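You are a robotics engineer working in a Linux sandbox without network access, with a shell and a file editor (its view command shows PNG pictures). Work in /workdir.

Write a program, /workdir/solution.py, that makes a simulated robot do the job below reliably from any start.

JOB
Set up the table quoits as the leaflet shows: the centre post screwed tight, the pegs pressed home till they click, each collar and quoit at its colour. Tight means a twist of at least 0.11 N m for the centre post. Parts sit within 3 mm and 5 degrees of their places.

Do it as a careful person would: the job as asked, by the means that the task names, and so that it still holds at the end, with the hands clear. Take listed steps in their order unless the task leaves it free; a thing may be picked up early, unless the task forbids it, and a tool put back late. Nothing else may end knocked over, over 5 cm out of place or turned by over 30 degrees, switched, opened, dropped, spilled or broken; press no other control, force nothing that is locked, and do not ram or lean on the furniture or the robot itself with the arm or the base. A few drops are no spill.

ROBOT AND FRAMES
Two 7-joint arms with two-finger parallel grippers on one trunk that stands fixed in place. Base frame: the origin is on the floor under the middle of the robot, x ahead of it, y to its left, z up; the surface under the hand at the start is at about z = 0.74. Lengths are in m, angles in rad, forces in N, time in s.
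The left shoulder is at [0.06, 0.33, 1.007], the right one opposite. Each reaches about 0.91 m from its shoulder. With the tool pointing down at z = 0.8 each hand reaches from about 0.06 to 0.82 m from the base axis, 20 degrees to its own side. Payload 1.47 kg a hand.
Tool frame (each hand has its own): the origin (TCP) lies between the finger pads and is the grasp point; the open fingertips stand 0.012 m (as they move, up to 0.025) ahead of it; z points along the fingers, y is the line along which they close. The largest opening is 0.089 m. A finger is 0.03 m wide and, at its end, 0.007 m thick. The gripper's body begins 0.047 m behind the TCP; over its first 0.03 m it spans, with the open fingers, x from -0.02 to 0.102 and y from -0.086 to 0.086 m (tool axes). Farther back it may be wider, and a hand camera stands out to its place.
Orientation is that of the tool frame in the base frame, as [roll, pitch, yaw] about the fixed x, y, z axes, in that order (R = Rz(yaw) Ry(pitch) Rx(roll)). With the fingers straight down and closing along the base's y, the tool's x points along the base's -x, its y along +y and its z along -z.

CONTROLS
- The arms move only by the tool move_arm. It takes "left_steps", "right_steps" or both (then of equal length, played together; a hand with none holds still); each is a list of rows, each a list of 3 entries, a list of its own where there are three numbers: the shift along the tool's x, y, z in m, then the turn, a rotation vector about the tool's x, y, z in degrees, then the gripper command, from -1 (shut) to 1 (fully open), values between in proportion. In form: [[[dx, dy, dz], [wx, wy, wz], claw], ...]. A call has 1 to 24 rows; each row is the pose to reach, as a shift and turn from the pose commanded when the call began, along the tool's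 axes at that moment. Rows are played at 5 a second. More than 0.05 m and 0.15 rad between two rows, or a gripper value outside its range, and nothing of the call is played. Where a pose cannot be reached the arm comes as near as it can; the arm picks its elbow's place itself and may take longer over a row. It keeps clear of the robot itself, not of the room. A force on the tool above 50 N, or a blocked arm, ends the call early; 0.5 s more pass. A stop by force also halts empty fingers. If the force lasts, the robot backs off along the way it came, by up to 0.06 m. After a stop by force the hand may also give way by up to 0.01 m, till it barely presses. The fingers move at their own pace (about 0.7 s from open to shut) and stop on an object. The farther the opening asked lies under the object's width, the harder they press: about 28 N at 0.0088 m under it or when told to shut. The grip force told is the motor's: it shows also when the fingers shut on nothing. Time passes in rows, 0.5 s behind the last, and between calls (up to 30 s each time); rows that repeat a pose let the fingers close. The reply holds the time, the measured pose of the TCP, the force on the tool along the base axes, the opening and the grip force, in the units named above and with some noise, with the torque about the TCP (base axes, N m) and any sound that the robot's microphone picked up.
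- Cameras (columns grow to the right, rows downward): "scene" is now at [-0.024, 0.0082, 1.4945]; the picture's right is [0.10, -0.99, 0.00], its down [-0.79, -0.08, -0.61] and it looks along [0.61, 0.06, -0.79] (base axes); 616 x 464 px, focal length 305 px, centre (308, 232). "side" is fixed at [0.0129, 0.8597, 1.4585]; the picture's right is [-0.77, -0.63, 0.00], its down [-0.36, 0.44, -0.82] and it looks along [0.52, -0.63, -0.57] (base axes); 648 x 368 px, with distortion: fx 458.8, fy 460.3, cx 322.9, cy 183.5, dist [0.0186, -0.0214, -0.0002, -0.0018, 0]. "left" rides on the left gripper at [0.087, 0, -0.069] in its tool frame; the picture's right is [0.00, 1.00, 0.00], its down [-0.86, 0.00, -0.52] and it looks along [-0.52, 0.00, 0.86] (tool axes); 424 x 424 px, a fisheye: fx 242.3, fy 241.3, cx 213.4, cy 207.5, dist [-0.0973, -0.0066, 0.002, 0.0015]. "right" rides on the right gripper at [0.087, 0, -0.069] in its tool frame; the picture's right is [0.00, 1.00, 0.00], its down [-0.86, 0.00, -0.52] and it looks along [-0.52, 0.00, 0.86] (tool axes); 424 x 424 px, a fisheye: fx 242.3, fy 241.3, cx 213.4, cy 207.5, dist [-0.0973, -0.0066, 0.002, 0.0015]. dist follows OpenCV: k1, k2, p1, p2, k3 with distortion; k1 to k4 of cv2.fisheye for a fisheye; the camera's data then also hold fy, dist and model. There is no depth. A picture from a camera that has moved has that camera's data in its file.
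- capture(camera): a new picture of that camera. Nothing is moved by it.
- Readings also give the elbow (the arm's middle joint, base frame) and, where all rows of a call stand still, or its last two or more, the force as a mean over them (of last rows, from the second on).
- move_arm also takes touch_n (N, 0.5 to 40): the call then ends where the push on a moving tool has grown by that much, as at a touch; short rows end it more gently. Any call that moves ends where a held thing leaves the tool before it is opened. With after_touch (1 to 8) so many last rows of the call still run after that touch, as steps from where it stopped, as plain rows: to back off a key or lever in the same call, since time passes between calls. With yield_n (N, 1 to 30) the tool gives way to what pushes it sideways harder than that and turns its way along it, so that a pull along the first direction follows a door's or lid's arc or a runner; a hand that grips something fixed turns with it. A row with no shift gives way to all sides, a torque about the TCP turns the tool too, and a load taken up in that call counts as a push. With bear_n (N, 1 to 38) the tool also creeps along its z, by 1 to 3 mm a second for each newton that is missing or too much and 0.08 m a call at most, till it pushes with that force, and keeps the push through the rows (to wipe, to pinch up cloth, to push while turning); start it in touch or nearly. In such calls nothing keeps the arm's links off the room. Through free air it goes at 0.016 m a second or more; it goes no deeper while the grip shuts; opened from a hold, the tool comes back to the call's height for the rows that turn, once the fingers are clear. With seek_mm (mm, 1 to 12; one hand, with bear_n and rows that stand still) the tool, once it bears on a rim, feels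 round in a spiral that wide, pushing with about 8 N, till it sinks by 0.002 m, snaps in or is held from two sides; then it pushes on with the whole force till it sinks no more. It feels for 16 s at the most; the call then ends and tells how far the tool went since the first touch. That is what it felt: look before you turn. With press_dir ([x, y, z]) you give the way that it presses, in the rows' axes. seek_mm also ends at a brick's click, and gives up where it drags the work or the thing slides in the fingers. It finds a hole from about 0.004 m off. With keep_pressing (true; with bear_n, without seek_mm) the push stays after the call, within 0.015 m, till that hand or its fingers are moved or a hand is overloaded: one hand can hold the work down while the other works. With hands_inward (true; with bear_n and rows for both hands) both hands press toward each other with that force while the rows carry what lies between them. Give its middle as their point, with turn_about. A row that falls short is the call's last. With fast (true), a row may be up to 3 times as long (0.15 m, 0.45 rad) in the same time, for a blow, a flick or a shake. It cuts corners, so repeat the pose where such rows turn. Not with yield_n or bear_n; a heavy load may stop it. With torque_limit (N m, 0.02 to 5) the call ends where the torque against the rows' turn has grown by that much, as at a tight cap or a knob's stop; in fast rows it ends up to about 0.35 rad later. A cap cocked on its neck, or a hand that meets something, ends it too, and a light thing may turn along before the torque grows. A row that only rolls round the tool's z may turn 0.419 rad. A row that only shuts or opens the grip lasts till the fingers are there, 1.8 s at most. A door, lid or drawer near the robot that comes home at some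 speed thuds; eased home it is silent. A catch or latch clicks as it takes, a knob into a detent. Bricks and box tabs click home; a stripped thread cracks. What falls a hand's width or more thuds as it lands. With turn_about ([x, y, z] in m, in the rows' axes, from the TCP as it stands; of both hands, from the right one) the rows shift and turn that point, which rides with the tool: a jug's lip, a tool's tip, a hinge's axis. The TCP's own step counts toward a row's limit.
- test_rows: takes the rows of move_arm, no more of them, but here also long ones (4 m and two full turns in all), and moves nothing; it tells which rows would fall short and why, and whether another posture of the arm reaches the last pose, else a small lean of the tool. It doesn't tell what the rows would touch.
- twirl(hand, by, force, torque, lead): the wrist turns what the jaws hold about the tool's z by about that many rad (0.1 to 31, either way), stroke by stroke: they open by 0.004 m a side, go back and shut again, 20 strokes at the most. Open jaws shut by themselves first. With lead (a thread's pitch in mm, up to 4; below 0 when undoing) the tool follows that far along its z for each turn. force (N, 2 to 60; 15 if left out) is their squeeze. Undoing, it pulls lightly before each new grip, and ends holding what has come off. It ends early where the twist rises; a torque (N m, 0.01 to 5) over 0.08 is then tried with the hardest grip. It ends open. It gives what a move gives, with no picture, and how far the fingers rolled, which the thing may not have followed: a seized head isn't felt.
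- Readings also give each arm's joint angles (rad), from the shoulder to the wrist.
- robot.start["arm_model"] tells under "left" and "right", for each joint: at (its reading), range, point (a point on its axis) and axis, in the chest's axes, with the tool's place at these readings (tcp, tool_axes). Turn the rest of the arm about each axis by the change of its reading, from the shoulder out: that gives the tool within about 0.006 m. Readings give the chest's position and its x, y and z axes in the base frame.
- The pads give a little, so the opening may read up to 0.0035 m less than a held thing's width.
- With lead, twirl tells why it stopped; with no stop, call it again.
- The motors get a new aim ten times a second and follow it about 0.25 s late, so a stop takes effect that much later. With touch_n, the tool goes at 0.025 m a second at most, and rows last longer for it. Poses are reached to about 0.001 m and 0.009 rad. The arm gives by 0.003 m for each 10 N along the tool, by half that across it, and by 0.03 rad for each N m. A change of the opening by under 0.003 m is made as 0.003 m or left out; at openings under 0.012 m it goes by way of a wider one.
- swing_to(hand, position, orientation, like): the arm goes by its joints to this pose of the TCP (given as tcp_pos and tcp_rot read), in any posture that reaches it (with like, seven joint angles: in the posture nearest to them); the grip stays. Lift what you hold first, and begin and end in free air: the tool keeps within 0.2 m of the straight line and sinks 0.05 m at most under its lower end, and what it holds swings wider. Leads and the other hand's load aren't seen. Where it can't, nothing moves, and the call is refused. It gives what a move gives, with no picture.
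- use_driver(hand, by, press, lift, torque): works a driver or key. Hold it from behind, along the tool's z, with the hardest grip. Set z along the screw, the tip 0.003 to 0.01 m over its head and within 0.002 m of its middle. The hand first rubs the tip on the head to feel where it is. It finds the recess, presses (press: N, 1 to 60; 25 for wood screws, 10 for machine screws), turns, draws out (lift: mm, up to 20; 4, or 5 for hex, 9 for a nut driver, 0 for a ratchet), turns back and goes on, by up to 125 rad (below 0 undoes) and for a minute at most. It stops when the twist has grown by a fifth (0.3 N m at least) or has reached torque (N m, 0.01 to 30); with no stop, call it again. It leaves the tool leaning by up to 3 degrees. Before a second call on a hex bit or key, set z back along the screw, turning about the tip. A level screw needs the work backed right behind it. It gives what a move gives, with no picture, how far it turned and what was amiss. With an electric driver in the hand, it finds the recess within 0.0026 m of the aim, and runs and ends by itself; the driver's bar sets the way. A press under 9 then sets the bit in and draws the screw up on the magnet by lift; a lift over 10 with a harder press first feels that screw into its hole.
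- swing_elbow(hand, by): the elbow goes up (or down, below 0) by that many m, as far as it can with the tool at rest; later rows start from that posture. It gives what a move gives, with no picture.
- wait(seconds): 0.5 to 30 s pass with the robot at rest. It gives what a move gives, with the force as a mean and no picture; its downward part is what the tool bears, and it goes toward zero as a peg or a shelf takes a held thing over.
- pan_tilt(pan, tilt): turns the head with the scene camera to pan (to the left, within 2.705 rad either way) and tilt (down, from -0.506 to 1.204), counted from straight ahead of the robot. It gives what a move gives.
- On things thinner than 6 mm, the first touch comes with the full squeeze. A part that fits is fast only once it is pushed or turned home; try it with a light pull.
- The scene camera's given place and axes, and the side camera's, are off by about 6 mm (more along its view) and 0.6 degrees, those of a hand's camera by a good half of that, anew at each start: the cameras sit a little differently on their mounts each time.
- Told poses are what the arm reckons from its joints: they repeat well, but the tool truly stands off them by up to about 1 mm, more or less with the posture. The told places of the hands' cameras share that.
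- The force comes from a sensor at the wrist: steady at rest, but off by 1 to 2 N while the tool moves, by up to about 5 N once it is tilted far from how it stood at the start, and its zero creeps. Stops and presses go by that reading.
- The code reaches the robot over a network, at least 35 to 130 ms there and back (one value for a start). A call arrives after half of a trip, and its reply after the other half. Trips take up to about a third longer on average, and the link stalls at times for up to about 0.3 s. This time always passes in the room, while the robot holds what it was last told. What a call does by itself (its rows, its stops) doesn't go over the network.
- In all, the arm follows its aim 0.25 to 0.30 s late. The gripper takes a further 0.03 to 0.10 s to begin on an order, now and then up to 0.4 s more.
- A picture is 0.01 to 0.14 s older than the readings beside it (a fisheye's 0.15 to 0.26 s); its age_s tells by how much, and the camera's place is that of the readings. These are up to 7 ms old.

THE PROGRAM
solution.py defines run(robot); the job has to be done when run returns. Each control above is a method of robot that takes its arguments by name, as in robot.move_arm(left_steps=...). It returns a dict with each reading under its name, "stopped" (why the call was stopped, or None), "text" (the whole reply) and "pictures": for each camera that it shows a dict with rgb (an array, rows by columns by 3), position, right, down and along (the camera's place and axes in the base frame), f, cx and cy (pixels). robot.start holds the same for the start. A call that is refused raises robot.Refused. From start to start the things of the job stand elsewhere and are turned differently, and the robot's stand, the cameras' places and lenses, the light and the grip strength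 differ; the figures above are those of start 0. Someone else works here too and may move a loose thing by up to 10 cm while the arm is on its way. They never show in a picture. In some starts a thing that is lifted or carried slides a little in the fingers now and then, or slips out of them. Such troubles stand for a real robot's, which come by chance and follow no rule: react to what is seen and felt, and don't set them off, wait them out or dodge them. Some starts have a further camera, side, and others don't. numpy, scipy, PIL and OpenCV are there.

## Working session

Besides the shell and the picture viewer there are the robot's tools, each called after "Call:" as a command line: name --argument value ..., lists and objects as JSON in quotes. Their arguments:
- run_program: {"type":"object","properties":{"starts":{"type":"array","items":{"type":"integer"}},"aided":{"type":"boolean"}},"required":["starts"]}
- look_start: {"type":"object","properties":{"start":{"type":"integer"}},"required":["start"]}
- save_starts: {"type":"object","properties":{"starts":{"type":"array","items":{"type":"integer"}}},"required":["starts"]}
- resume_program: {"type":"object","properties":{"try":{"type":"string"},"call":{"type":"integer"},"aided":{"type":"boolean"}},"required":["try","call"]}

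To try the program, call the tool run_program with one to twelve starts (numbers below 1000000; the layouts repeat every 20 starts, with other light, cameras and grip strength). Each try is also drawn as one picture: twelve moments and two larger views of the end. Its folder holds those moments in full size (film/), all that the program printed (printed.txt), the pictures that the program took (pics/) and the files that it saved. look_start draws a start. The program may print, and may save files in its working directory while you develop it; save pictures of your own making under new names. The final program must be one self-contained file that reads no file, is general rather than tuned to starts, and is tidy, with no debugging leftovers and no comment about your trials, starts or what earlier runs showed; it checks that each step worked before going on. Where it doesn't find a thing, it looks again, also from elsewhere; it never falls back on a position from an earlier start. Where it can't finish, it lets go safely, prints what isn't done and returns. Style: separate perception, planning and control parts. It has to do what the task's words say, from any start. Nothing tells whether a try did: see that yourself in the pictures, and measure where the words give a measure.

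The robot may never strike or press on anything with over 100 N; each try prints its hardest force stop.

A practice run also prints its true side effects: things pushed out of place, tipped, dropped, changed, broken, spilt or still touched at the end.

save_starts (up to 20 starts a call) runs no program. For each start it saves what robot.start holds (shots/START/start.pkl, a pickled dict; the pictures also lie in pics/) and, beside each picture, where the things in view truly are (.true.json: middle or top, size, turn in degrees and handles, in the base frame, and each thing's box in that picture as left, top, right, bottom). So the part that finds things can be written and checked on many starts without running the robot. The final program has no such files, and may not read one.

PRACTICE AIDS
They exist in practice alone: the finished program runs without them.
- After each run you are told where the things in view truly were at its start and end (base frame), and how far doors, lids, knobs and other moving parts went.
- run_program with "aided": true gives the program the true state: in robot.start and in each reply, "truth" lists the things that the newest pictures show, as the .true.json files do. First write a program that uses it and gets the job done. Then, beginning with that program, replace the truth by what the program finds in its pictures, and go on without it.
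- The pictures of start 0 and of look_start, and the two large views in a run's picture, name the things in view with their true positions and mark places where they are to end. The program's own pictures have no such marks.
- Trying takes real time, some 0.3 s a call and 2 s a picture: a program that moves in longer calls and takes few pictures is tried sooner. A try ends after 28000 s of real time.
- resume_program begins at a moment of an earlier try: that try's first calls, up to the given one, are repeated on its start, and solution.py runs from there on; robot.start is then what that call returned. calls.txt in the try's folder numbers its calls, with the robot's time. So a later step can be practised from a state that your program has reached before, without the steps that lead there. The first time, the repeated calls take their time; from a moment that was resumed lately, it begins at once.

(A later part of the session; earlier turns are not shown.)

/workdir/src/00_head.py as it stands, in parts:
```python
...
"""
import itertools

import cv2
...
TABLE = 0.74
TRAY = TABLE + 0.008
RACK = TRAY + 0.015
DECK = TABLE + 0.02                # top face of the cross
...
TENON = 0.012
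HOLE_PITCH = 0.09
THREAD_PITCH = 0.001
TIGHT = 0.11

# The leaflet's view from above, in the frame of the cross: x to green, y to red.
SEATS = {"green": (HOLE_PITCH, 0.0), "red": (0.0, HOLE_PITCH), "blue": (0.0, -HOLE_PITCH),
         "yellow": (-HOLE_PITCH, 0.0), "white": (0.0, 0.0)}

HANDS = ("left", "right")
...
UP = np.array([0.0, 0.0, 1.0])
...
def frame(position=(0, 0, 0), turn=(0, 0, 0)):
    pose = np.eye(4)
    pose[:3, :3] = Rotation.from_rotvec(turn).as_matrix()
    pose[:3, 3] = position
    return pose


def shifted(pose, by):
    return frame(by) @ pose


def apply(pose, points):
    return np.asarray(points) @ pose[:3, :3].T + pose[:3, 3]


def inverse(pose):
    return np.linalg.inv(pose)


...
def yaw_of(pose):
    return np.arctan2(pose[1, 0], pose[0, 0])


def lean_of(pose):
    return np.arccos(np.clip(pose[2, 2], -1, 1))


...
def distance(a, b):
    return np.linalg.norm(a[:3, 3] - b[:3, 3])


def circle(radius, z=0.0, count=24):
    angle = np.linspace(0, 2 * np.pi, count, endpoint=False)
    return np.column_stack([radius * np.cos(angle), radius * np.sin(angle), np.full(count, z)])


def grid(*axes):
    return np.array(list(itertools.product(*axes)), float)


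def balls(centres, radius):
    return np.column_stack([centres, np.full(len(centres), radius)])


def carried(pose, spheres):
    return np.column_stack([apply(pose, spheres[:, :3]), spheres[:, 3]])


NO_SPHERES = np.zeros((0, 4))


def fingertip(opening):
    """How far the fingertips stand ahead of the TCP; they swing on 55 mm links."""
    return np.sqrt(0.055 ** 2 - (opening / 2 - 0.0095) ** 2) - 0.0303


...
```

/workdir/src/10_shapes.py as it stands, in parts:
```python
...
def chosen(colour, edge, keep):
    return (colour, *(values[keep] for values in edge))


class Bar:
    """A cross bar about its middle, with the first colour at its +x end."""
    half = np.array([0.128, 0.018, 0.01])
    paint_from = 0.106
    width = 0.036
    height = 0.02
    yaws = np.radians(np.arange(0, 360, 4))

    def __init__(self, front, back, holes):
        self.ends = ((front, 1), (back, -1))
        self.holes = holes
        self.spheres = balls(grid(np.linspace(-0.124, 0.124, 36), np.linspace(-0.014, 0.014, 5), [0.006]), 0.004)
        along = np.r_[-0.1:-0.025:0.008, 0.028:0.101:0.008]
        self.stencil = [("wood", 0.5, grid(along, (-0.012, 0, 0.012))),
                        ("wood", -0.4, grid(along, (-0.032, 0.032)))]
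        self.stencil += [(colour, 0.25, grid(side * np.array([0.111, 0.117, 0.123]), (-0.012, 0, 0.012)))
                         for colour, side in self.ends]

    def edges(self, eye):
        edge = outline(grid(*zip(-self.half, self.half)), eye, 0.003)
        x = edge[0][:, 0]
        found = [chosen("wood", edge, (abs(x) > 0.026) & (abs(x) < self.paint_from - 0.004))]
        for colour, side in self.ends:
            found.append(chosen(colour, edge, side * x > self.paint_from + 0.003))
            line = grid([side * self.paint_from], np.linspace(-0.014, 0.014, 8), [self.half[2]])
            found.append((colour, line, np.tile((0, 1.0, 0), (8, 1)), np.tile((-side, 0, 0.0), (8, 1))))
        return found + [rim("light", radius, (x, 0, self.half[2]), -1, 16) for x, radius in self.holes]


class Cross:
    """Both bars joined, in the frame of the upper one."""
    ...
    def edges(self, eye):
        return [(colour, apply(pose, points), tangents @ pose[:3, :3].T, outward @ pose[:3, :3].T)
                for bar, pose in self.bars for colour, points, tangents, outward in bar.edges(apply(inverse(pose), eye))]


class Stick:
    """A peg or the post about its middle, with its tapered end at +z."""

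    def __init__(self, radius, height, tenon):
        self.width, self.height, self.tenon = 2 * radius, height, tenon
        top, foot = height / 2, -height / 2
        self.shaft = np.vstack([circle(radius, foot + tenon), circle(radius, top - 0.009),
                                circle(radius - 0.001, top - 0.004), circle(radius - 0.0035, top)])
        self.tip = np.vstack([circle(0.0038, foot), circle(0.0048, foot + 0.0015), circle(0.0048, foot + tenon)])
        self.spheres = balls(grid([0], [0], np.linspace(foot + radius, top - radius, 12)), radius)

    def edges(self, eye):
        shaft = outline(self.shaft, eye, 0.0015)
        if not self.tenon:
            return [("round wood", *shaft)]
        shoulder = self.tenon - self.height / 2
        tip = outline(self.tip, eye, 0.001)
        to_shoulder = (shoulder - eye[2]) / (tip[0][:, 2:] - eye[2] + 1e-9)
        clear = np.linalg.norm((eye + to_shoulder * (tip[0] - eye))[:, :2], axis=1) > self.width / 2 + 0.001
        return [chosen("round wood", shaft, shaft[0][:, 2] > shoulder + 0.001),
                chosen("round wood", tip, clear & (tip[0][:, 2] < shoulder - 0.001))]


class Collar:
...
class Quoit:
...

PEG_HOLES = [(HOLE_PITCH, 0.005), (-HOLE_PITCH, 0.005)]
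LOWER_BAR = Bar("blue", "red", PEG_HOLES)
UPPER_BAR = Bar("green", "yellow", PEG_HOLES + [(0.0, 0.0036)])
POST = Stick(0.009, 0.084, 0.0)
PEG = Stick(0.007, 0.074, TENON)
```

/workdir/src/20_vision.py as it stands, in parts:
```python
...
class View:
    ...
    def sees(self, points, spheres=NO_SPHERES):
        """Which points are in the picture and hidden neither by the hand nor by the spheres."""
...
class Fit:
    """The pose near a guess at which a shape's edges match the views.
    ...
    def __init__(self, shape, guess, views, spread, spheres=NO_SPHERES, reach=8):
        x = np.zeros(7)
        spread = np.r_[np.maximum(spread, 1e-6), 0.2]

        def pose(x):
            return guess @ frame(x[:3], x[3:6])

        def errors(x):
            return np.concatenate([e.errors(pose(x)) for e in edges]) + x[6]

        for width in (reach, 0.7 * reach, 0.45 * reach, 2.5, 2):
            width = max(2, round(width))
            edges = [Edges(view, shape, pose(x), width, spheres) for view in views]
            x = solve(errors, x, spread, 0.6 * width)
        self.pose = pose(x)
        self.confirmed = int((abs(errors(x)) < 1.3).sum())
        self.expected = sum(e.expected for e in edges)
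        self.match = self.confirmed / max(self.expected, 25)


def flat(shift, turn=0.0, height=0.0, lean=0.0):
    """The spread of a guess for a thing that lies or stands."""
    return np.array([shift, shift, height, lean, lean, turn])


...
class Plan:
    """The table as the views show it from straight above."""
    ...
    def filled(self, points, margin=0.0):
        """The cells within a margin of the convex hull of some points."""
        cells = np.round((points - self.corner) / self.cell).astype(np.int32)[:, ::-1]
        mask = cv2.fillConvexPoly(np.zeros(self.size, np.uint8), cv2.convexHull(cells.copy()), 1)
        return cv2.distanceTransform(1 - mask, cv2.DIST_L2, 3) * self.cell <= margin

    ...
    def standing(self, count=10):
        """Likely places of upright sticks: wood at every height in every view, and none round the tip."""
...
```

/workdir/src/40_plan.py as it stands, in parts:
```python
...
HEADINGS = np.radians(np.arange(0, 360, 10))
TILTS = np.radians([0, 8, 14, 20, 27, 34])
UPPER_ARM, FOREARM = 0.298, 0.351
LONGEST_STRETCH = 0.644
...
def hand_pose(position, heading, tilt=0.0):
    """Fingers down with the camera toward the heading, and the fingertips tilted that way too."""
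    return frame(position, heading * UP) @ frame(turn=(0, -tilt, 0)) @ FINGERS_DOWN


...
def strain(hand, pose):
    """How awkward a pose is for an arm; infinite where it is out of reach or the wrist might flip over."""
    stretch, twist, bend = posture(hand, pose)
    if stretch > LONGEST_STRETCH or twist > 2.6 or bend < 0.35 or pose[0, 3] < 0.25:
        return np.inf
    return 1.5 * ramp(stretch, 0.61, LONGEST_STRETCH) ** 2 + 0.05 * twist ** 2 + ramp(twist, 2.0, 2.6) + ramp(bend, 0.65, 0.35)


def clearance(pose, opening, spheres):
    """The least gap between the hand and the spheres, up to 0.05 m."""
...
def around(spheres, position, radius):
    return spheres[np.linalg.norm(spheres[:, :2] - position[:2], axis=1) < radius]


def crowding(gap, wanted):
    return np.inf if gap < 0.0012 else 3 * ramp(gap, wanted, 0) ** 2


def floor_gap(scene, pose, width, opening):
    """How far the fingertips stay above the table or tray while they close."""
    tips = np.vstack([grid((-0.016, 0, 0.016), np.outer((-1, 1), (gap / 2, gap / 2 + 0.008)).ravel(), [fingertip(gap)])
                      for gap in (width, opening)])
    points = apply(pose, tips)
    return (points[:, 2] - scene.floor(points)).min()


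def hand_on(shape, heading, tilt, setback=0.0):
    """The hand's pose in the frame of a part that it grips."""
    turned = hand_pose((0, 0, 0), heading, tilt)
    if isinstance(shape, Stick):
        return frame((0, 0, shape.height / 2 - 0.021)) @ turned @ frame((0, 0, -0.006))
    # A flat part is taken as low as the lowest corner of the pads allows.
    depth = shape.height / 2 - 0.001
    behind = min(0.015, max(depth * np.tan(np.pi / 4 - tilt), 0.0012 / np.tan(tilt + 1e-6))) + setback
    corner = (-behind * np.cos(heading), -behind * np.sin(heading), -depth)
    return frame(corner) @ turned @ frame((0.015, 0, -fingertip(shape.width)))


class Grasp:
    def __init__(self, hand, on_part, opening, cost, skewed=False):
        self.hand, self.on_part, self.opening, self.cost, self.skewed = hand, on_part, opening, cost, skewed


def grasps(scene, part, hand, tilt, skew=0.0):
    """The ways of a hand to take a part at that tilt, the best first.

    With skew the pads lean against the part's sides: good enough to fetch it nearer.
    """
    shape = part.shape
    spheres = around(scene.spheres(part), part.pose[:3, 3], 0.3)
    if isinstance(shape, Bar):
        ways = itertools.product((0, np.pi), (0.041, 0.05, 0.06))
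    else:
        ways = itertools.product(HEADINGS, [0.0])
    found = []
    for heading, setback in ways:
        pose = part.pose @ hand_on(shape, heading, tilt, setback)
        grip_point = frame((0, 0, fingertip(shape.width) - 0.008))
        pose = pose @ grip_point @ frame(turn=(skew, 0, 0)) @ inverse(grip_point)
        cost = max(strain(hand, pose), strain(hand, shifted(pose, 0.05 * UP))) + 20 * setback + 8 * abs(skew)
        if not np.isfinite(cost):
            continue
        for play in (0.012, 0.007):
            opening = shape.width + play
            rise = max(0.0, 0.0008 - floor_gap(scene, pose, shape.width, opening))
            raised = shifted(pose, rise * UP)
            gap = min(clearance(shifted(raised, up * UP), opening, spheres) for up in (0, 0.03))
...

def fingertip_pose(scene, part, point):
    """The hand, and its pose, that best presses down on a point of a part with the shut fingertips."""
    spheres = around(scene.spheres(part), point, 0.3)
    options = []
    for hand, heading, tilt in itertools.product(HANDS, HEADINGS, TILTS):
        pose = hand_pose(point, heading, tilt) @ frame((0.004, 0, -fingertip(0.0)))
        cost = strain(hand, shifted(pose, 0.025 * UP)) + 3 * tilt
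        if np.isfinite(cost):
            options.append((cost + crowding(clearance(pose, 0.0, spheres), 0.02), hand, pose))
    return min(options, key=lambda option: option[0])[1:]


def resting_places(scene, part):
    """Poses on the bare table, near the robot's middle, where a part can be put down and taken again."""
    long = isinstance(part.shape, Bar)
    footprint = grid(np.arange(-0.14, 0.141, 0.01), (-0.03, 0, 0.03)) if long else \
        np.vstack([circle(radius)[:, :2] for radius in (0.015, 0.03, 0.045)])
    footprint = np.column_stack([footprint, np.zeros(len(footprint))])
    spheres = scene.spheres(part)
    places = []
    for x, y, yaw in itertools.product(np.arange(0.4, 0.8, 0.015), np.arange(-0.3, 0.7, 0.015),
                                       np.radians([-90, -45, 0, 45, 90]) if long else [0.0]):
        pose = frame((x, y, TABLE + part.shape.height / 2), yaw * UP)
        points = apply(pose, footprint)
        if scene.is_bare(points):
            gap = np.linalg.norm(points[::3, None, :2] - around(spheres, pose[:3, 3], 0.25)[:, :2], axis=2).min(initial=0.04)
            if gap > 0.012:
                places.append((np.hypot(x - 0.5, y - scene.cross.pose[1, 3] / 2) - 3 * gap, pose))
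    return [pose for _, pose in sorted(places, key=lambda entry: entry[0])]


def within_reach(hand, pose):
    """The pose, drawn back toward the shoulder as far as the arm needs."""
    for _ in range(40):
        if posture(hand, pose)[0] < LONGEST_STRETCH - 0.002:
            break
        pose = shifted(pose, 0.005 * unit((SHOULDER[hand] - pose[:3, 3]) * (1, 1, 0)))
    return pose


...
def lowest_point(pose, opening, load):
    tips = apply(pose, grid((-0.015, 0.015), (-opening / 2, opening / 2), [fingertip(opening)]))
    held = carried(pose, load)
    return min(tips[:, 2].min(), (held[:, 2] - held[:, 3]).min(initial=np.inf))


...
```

View /workdir/pics/m.png

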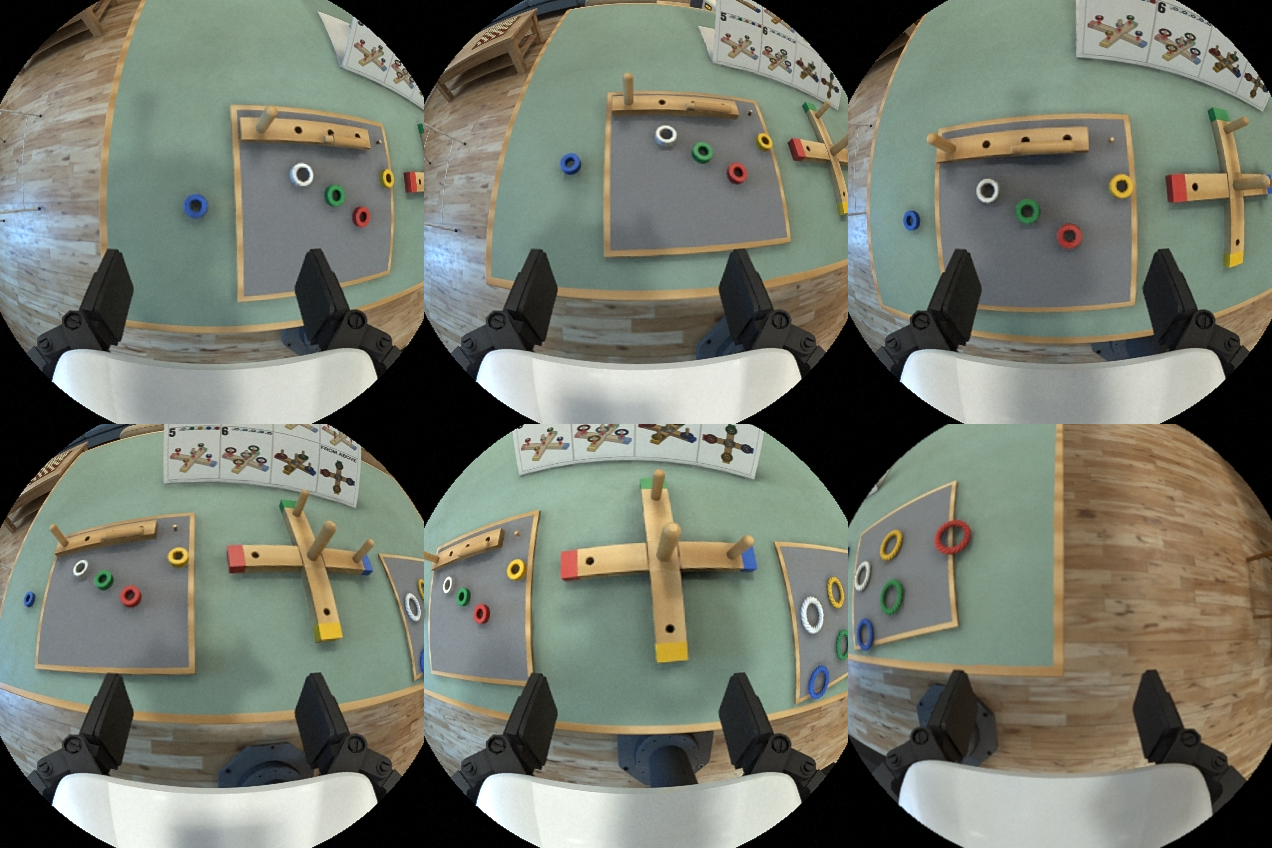

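```bash
cd /workdir; mkdir -p old; cp -r src old/src_019; cp debug.py old/debug_019.py
python3 - <<'E'
import re
def sub(f,a,b,n=1):
    s=open(f).read(); assert a in s,(f,a); open(f,'w').write(s.replace(a,b,n))
sub('src/00_head.py','THREAD_PITCH = 0.001\n','')
sub('src/00_head.py','import itertools\n','import collections\nimport itertools\n')
sub('src/00_head.py','''NO_SPHERES = np.zeros((0, 4))
''','''NO_SPHERES = np.zeros((0, 4))
ON_SIDE = frame(turn=(0, -np.pi / 2, 0))       # a round part that has fallen over, with its foot toward +x


def is_on_side(pose):
    return lean_of(pose) > 1.0
''')
sub('src/10_shapes.py','''class Bar:
''','''def turned_edges(shape, pose, eye):
    return [(colour, apply(pose, points), tangents @ pose[:3, :3].T, outward @ pose[:3, :3].T)
            for colour, points, tangents, outward in shape.edges(apply(inverse(pose), eye))]


class Bar:
''')
sub('src/10_shapes.py','''        return [(colour, apply(pose, points), tangents @ pose[:3, :3].T, outward @ pose[:3, :3].T)
                for bar, pose in self.bars for colour, points, tangents, outward in bar.edges(apply(inverse(pose), eye))]
''','''        return [edge for bar, pose in self.bars for edge in turned_edges(bar, pose, eye)]
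''')
sub('src/10_shapes.py','''    """A peg or the post about its middle, with its tapered end at +z."""
''','''    """A peg or the post about its middle, with its tapered end at +z."""
    colour = "round wood"
''')
sub('src/10_shapes.py','[("round wood", *shaft)]','[(self.colour, *shaft)]')
sub('src/10_shapes.py','chosen("round wood", shaft','chosen(self.colour, shaft')
sub('src/10_shapes.py','chosen("round wood", tip','chosen(self.colour, tip')
sub('src/10_shapes.py','''PEG_HOLES =''','''class Fallen:
    """A stick or a collar on its side, in a level frame whose x points to its foot."""
    yaws = np.radians(np.arange(0, 180, 6))

    def __init__(self, upright):
        self.upright = upright
        self.width = self.height = upright.width
        self.spheres = carried(ON_SIDE, upright.spheres)
        along = np.linspace(-0.38, 0.38, 13) * upright.height
        beyond = upright.height / 2 + 0.007
        self.stencil = [(upright.colour, 1.0, grid(along, np.array([-0.25, 0, 0.25]) * self.width)),
                        (upright.colour, -0.7, grid(along, np.array([-1, 1]) * (self.width / 2 + 0.007))),
                        (upright.colour, -0.3, grid((-beyond, beyond), [0]))]

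    def edges(self, eye):
        return turned_edges(self.upright, ON_SIDE, eye)


PEG_HOLES =''')
E
cat > src/30_scene.py <<'E'

# ----------------------------------------------------------------------------
# Perception: what is where
# ----------------------------------------------------------------------------

class Part:
    """A part of the kit, with its seat in the frame of the cross and the part that must be there before it."""

    def __init__(self, name, shape, seat=None, base=None):
        self.name, self.shape, self.seat, self.base = name, shape, seat, base
        self.pose = None
        self.held = False
        self.seated = False
        self.fast = False          # screwed tight or pressed home
        self.placings = 0
        self.views = []            # the views that show it where it now is
        self.missed = []           # the hand's poses at grasps that failed

    @property
    def spheres(self):
        return carried(self.pose, self.shape.spheres)


def on_deck(colour, shape, sunk=0.0):
    return frame((*SEATS[colour], Bar.height / 2 + shape.height / 2 - sunk))


class Scene:
    def __init__(self):
        self.cross = Part("lower bar", Cross(LOWER_BAR, None))
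        self.upper = Part("upper bar", UPPER_BAR, np.eye(4))
        self.post = Part("centre post", POST, on_deck("white", POST), self.upper)
        self.pegs = [Part("peg for " + colour, PEG, on_deck(colour, PEG, TENON), self.post) for colour in list(SEATS)[:4]]
        self.collars = [Part(colour + " collar", Collar(colour), on_deck(colour, Collar), stick)
                        for colour, stick in zip(SEATS, [*self.pegs, self.post])]
        self.quoits = [Part(colour + " quoit", Quoit(colour), on_deck(colour, Quoit), collar)
                       for colour, collar in zip(SEATS, self.collars)]
        self.parts = [self.upper, self.post, *self.pegs, *self.collars, *self.quoits]
        self.leaflet = NO_SPHERES
        self.rack = NO_SPHERES
        self.trays = np.zeros(Plan.size, bool)
        self.bare = np.zeros(Plan.size, bool)

    def loose(self, parts=None):
        return [part for part in parts or self.parts if not part.seated and not part.held]

    def target(self, part):
        return self.cross.pose @ part.seat

    def spheres(self, *left_out):
        """Everything known that stands on the table or is held, but for the parts named."""
        parts = [part for part in [self.cross, *self.parts] if part.pose is not None and part not in left_out]
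        return np.vstack([self.leaflet, self.rack] + [part.spheres for part in parts])

    def hiding(self, *left_out):
        """The spheres that may hide a thing from a camera above the table."""
        return self.spheres(*left_out)[len(self.leaflet):]

    @staticmethod
    def _at(raster, points):
        cells = np.round((np.asarray(points)[:, :2] - Plan.corner) / Plan.cell).astype(int)
        return raster[tuple(np.clip(cells, 0, np.array(Plan.size) - 1).T)]

    def floor(self, points):
        return np.where(self._at(self.trays, points), TRAY, TABLE)

    def is_bare(self, points):
        return self._at(self.bare, points).all()

    def move_cross(self, pose):
        self.cross.pose = shifted(pose, (DECK - Bar.height / 2 - pose[2, 3]) * UP)
        for part in self.parts:
            if part.seated:
                part.pose = self.target(part)

    def book(self, part, seated):
        """Note that a part is at its seat, or that it is not."""
        if seated or part.seated:
            part.pose, part.views = self.target(part) if seated else None, []
        part.seated = seated
        self.cross.shape = Cross(LOWER_BAR, UPPER_BAR if self.upper.seated else None)

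    def read_surroundings(self, plan):
        """Map the trays, the bare table top and the leaflet."""
        self.bare = plan.bare
        self.trays = np.zeros(Plan.size, bool)
        for patch in plan.trays:
            self.trays |= plan.filled(cv2.boxPoints(cv2.minAreaRect(patch.astype(np.float32))), 0.009)
        if plan.leaflet is not None:
            hull = cv2.convexHull(plan.leaflet.astype(np.float32))[:, 0]
            corners = np.column_stack([hull, np.full(len(hull), TABLE)])
            # Its foot is the line of support, facing the robot, along which the outline runs longest.
            feet = []
            for yaw in np.radians(np.arange(-35, 36)):
                local = apply(frame(turn=-yaw * UP), corners)
                front = local[local[:, 0] < local[:, 0].min() + 0.012]
                feet.append((np.ptp(front[:, 1]) - 5 * np.ptp(front[:, 0]), yaw, front))
            _, yaw, front = max(feet, key=lambda foot: foot[0])
            sheet = grid([0], front[:, 1].mean() + np.arange(-0.23, 0.24, 0.02), np.arange(0, 0.3, 0.02))
            sheet[:, 0] = 0.3 * sheet[:, 2] + front[:, 0].min() + 0.012
            self.leaflet = balls(apply(frame(TABLE * UP, yaw * UP), sheet), 0.012)

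    def track_cross(self, views, reach=8):
        """Update the cross from views that show it about where it was."""
        spheres = self.hiding(self.cross, *[self.upper] * self.upper.seated)
        fit = Fit(self.cross.shape, self.cross.pose, views, flat(0.01, 0.05, 0.0003), spheres, reach)
        if fit.match < 0.5 or fit.confirmed < 40:
            return False
        self.move_cross(fit.pose)
        return True

    def find_cross(self, plan):
        known = self.cross.pose
        for guess in plan.lying(self.cross.shape):
            self.move_cross(guess)
            if self.track_cross(nearest_views(plan.views, guess, 1), reach=10):
                return True
        self.cross.pose = known
        if known is not None:
            self.move_cross(known)
        return False

    def shows_seated(self, part, views):
        """Whether the views show a part at its seat; None where they show too little of the place."""
        if isinstance(part.shape, Stick):
            spread, aside, above = flat(0.002, 0, 0.005, 0.05), 0.0045, TENON
        elif isinstance(part.shape, Bar):
            spread, aside, above = flat(0.003, 0.02, 0.003, 0.04), 0.003, 0.003
        else:
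            # A quoit has play round its collar; it is laid again while there is hope of doing better.
            limit = min(0.003, 0.0016 + 0.0004 * part.placings) if isinstance(part.shape, Quoit) else 0.003
            spread, aside, above = flat(0.004), limit, 0.003
        target = self.target(part)
        fit = Fit(part.shape, target, views, spread, self.hiding(part, self.cross, self.upper), 7)
        if fit.expected < 25:
            return None
        off = (fit.pose - target)[:3, 3]
        return fit.match > 0.5 and np.hypot(*off[:2]) < aside and abs(off[2]) < above and lean_of(fit.pose) < 0.14

    def review(self, views):
        """Check which parts are at their seats. What has been made fast stays there."""
        for part in self.parts:
            if not part.held and not part.fast and (part.base is None or part.base.seated):
                seated = self.shows_seated(part, nearest_views(views, self.target(part), 3))
                if seated is not None:
                    self.book(part, seated)

    def _fit_lying(self, shape, guess, views, spheres, reach):
        long = isinstance(shape, (Bar, Fallen))
        spread = np.array([0.01, 0.01, 0.005, 0.15, 0.04, 0.05]) if isinstance(shape, Bar) else \
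            np.array([0.008, 0.008, 0.005, 0, 0.1, 0.2]) if long else flat(0.008, 0, 0.005, 0.15)
        fit = Fit(shape, guess, views, spread, spheres, reach)
        if lean_of(fit.pose) > 0.2:
            return fit
        # Most things lie level; clear of a tray's edge it takes strong evidence to think otherwise.
        floors = self.floor(carried(fit.pose, shape.spheres))
        underside = fit.pose[2, 3] - shape.height / 2
        even = np.ptp(floors) == 0 and underside < TRAY + 0.007
        height = floors[0] if even else min((TABLE, TRAY, DECK, RACK), key=lambda floor: abs(floor - underside))
        level = frame((*fit.pose[:2, 3], height + shape.height / 2), yaw_of(fit.pose) * UP)
        lying = Fit(shape, level, views, flat(0.008, spread[5]), spheres, 4)
        return lying if lying.match > fit.match - (0.15 if even else 0.04) else fit

    def fit_loose(self, part, guess, views, reach=8):
        """Fit a loose part; None where the views do not bear it out."""
        spheres = self.hiding(part)
        if is_on_side(guess):
            fit = self._fit_lying(Fallen(part.shape), guess @ inverse(ON_SIDE), views, spheres, reach)
            fit.pose = fit.pose @ ON_SIDE
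        elif isinstance(part.shape, Stick):
            fit = Fit(part.shape, guess, views, flat(0.008, 0, 0.0005, 0.004), spheres, reach)
        else:
            fit = self._fit_lying(part.shape, guess, views, spheres, reach)
        plausible = TABLE < fit.pose[2, 3] < DECK + 0.04 and abs(lean_of(fit.pose) - lean_of(guess)) < 0.8
        return fit if plausible and fit.match >= (0.5 if isinstance(part.shape, (Bar, Stick)) else 0.6) else None

    def best_fit(self, part, guesses, views, enough):
        """The best fit from some guesses, or the first whose match is good enough."""
        best = None
        for guess in guesses:
            fit = self.fit_loose(part, guess, nearest_views(views, guess, 4 if isinstance(part.shape, Stick) else 2), 9)
            if fit and (best is None or fit.match > best.match):
                best = fit
                if best.match > enough:
                    break
        return best

    def track(self, part, view):
        """Update a loose part from a new view; False where it is no longer about where it was."""
        alone = self.fit_loose(part, part.pose, [view])
        if alone is None:
            return False
        joint = self.fit_loose(part, alone.pose, nearest_views(part.views, part.pose, 2) + [view], reach=4)
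        agreed = joint and distance(joint.pose, alone.pose) < 0.004 and joint.match > 0.8 * alone.match
        part.pose, part.views = (joint.pose, joint.views) if agreed else (alone.pose, alone.views)
        return True

    def find_lying(self, part, plan):
        fit = None if isinstance(part.shape, Stick) else self.best_fit(part, plan.lying(part.shape), plan.views, 0.7)
        if isinstance(part.shape, (Stick, Collar)) and (fit is None or fit.match < 0.7):
            guesses = [guess @ frame(turn=yaw * UP) @ ON_SIDE for guess in plan.lying(Fallen(part.shape), 6) for yaw in (0, np.pi)]
            fallen = self.best_fit(part, guesses, plan.views, 1.0)
            if fallen and fallen.match > (fit.match if fit else 0.62):
                fit = fallen
        if fit:
            part.pose, part.views = fit.pose, fit.views

    def find_standing(self, plan):
        """Find the sticks that stand off the cross; the nearest peg gets the first seat."""
        wanted = self.loose([self.post, *self.pegs])
        seats = np.array([self.target(part)[:2, 3] for part in (self.post, *self.pegs)])
        found = []
        for place in plan.standing():
            if np.linalg.norm(seats - place, axis=1).min() > 0.03:
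                for shape, part in {part.shape: part for part in wanted}.items():
                    guess = frame((*place, (RACK - TENON if shape is PEG else TRAY) + shape.height / 2))
                    fit = self.best_fit(part, [guess] + [shifted(guess, by) for by in circle(0.005, count=4)], plan.views, 0.75)
                    if fit and fit.match > 0.6:
                        found.append((shape, fit))
        kept = []
        for shape, fit in sorted(found, key=lambda entry: -entry[1].match):
            room = sum(part.shape is shape for part in wanted) - sum(kind is shape for kind, _ in kept)
            if room and all(distance(fit.pose, other.pose) > 0.02 for _, other in kept):
                kept.append((shape, fit))
        for shape, fit in sorted(kept, key=lambda entry: distance(entry[1].pose, self.cross.pose)):
            part = next(part for part in wanted if part.shape is shape and part.pose is None)
            part.pose, part.views = fit.pose, fit.views
        row = np.array([fit.pose[:3, 3] for shape, fit in kept if shape is PEG])
        if len(row) == len(self.pegs):
            along = np.linalg.svd(row - row.mean(0))[2][0]
            rack = frame((*row.mean(0)[:2], RACK - 0.004), np.arctan2(along[1], along[0]) * UP)
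            self.rack = carried(rack, balls(grid(np.linspace(-0.096, 0.096, 28), np.linspace(-0.011, 0.011, 4), [0]), 0.004))

    def find_parts(self, plan):
        """Forget where the loose parts were, and find them anew."""
        for part in self.loose():
            part.pose, part.views = None, []
        if self.loose([self.post, *self.pegs]):
            self.find_standing(plan)
        for part in self.loose():
            if part.pose is None:
                self.find_lying(part, plan)


def nearest_views(views, pose, count):
    """The views that show a place best."""
    points = pose[:3, 3] + circle(0.02, count=8)
    return sorted(views, key=lambda view: distance(view.pose, pose) / (view.sees(points).mean() + 0.01))[:count]
E
python3 - <<'E'
def sub(f,a,b,n=1):
    s=open(f).read(); assert a in s,(f,a); open(f,'w').write(s.replace(a,b,n))
sub('/workdir/src/20_vision.py','        self.pose = pose(x)\n','        self.pose, self.views = pose(x), views\n')
sub('/workdir/src/00_head.py','''SEATS = {"green": (HOLE_PITCH, 0.0), "red": (0.0, HOLE_PITCH), "blue": (0.0, -HOLE_PITCH),
         "yellow": (-HOLE_PITCH, 0.0), "white": (0.0, 0.0)}''','''SEATS = {"blue": (0.0, -HOLE_PITCH), "green": (HOLE_PITCH, 0.0), "yellow": (-HOLE_PITCH, 0.0),
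         "red": (0.0, HOLE_PITCH), "white": (0.0, 0.0)}''')
f='/workdir/src/40_plan.py'
s=open(f).read()
a=s.index('def hand_on('); b=s.index('def fingertip_pose(')
s=s[:a]+'''def hand_on(shape, heading, tilt, setback=0.0):
    """The hand's pose in the frame of a part that it grips."""
    turned = hand_pose((0, 0, 0), heading, tilt)
    if isinstance(shape, Stick):
        return frame((0, 0, shape.height / 2 - 0.021)) @ turned @ frame((0, 0, -0.006))
    # A low part is taken as far down as the lowest corner of the pads allows.
    depth = min(shape.height / 2 - 0.001, 0.009)
    behind = min(0.015, max(depth * np.tan(np.pi / 4 - tilt), 0.0012 / np.tan(tilt + 1e-6))) + setback
    corner = (-behind * np.cos(heading), -behind * np.sin(heading), -depth)
    return frame(corner) @ turned @ frame((0.015, 0, -fingertip(shape.width)))


def holds(part, tilt):
    """The hand's possible poses in the frame of a part, each with a cost."""
    shape = part.shape
    if is_on_side(part.pose):
        toward_top = inverse(ON_SIDE) @ frame((-max(shape.height / 2 - 0.019, 0), 0, 0))
        return [(toward_top @ hand_on(Fallen(shape), heading, tilt), 0.0) for heading in (0, np.pi)]
    if isinstance(shape, Bar):
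        return [(hand_on(shape, heading, tilt, setback), 20 * setback) for heading in (0, np.pi) for setback in (0.041, 0.05, 0.06)]
    return [(hand_on(shape, heading, tilt), 0.0) for heading in HEADINGS]


class Grasp:
    def __init__(self, hand, on_part, opening, cost):
        self.hand, self.on_part, self.opening, self.cost = hand, on_part, opening, cost


def grasps(scene, part, hand, tilt, skew=0.0):
    """The ways of a hand to take a part at that tilt, the best first.

    With skew the pads lean against the part's sides: good enough to fetch it nearer.
    """
    shape = part.shape
    spheres = around(scene.spheres(part), part.pose[:3, 3], 0.3)
    grip_point = frame((0, 0, fingertip(shape.width) - 0.008))
    thickness = shape.width if is_on_side(part.pose) else shape.height
    found = []
    for on_part, cost in holds(part, tilt):
        pose = part.pose @ on_part @ grip_point @ frame(turn=(skew, 0, 0)) @ inverse(grip_point)
        cost += max(strain(hand, pose), strain(hand, shifted(pose, 0.05 * UP))) + 8 * abs(skew)
        cost += sum(2.0 for failed in part.missed if np.allclose(failed[:3], pose[:3], atol=0.3) and distance(failed, pose) < 0.015)
        if not np.isfinite(cost):
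            continue
        for play in (0.012, 0.007):
            opening = shape.width + play
            rise = max(0.0, 0.0008 - floor_gap(scene, pose, shape.width, opening))
            raised = shifted(pose, rise * UP)
            gap = min(clearance(shifted(raised, up * UP), opening, spheres) for up in (0, 0.03))
            total = cost + crowding(gap, 0.012) + 4 * rise / 0.003 + 60 * (0.012 - play)
            if np.isfinite(total) and rise < thickness / 2 - 0.002:
                found.append(Grasp(hand, inverse(part.pose) @ raised, opening, total))
    return sorted(found, key=lambda grasp: grasp.cost)


class Placing:
    """How a held part goes to its target: turned by spin about its axis, and let go drop above it."""

    def __init__(self, spin, drop, cost):
        self.spin, self.drop, self.cost = spin, drop, cost


def placing(scene, part, hand, on_part, target):
    """The best way to bring a part that is held so to a target pose; None if there is none."""
    shape, opening = part.shape, part.shape.width + 0.01
    spheres = around(scene.spheres(part), target[:3, 3], 0.3)
    spheres = spheres[spheres[:, 2] > target[2, 3] - shape.height / 2]
    threaded = isinstance(shape, (Collar, Quoit)) and distance(target, scene.target(part)) < 0.005
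    underside = target[2, 3] - (shape.width if is_on_side(target) else shape.height) / 2
    best = None
    for spin in [0.0] if isinstance(shape, Bar) else HEADINGS:
        pose = target @ frame(turn=spin * UP) @ on_part
        tilt = np.pi - lean_of(pose)
        cost = max(strain(hand, pose), strain(hand, shifted(pose, (0.1 if threaded else 0.04) * UP))) + 3 * tilt
        if tilt > 1.0 or not np.isfinite(cost) or (best and cost > best.cost):
            continue
        # Where a tall stick meets the palm before the ring is down, the ring slides the rest.
        for drop in np.arange(0, 0.027, 0.002) if threaded else (0.0, 0.002, 0.004):
            low = shifted(pose, drop * UP)
            gap = clearance(low, opening, spheres)
            if gap > 0.0025 and lowest_point(low, shape.width, NO_SPHERES) > underside - 0.001:
                gap = min(gap, clearance(shifted(low, 0.03 * UP), opening, spheres))
                total = cost + crowding(gap, 0.008) + crowding(clearance(low, opening, scene.leaflet), 0.035)
                total += drop * (200 if isinstance(shape, Quoit) else 60)
                if np.isfinite(total) and (best is None or total < best.cost):
                    best = Placing(spin, drop, total)
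                if gap > 0.004:
                    break
    return best


def transfer(scene, part, target, hands=HANDS, skews=(0.0,)):
    """The best grasp from which a part can be brought to a target pose; None if there is none.

    A fallen part is taken with the fingers slanting toward its foot, and stood up by slanting them the other way.
    """
    tilts = STANDING_UP_TILTS if is_on_side(part.pose) and not is_on_side(target) else TILTS
    best, least = None, np.inf
    for tilt, hand, skew in itertools.product(tilts, hands, skews):
        if tilts is TILTS and 3 * tilt > least:
            break
        few = isinstance(part.shape, Bar) or is_on_side(part.pose)
        for grasp in grasps(scene, part, hand, tilt, skew)[:12 if few else 1]:
            way = placing(scene, part, hand, grasp.on_part, target) if grasp.cost < least else None
            if way and grasp.cost + way.cost < least:
                best, least = grasp, grasp.cost + way.cost
    return best


'''+s[b:]
s=s.replace('''UPPER_ARM, FOREARM =''','''STANDING_UP_TILTS = np.radians([58, 50, 42])
UPPER_ARM, FOREARM =''')
a=s.index('def resting_places('); b=s.index('def within_reach(')
s=s[:a]+'''def resting_places(scene, part):
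    """Poses on the bare table, near the robot's middle, where a part can be put down and taken again."""
    fallen, long = is_on_side(part.pose), isinstance(part.shape, Bar)
    if long:
        footprint = grid(np.arange(-0.14, 0.141, 0.01), (-0.03, 0, 0.03), [0])
    else:
        footprint = np.vstack([circle(radius, count=12) for radius in (0.015, 0.03, 0.045)])
    height = TABLE + (part.shape.width if fallen else part.shape.height) / 2
    spheres = scene.spheres(part)
    places = []
    for x, y, yaw in itertools.product(np.arange(0.4, 0.8, 0.02), np.arange(-0.3, 0.7, 0.02),
                                       np.radians([-90, -45, 0, 45, 90]) if long or fallen else [0.0]):
        pose = frame((x, y, height), yaw * UP)
        points = apply(pose, footprint)
        if scene.is_bare(points):
            gap = np.linalg.norm(points[::3, None, :2] - around(spheres, pose[:3, 3], 0.25)[:, :2], axis=2).min(initial=0.04)
            if gap > 0.012:
                places.append((np.hypot(x - 0.5, y - scene.cross.pose[1, 3] / 2) - 3 * gap, pose))
    kept = []
    for _, pose in sorted(places, key=lambda entry: entry[0]):
        if all(distance(pose, other) > 0.05 or abs(yaw_of(pose) - yaw_of(other)) > 0.1 for other in kept):
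            kept.append(pose)
    return [pose @ ON_SIDE if fallen else pose for pose in kept[:40]]


'''+s[b:]
open(f,'w').write(s)
E
```

```text
(no output)
```

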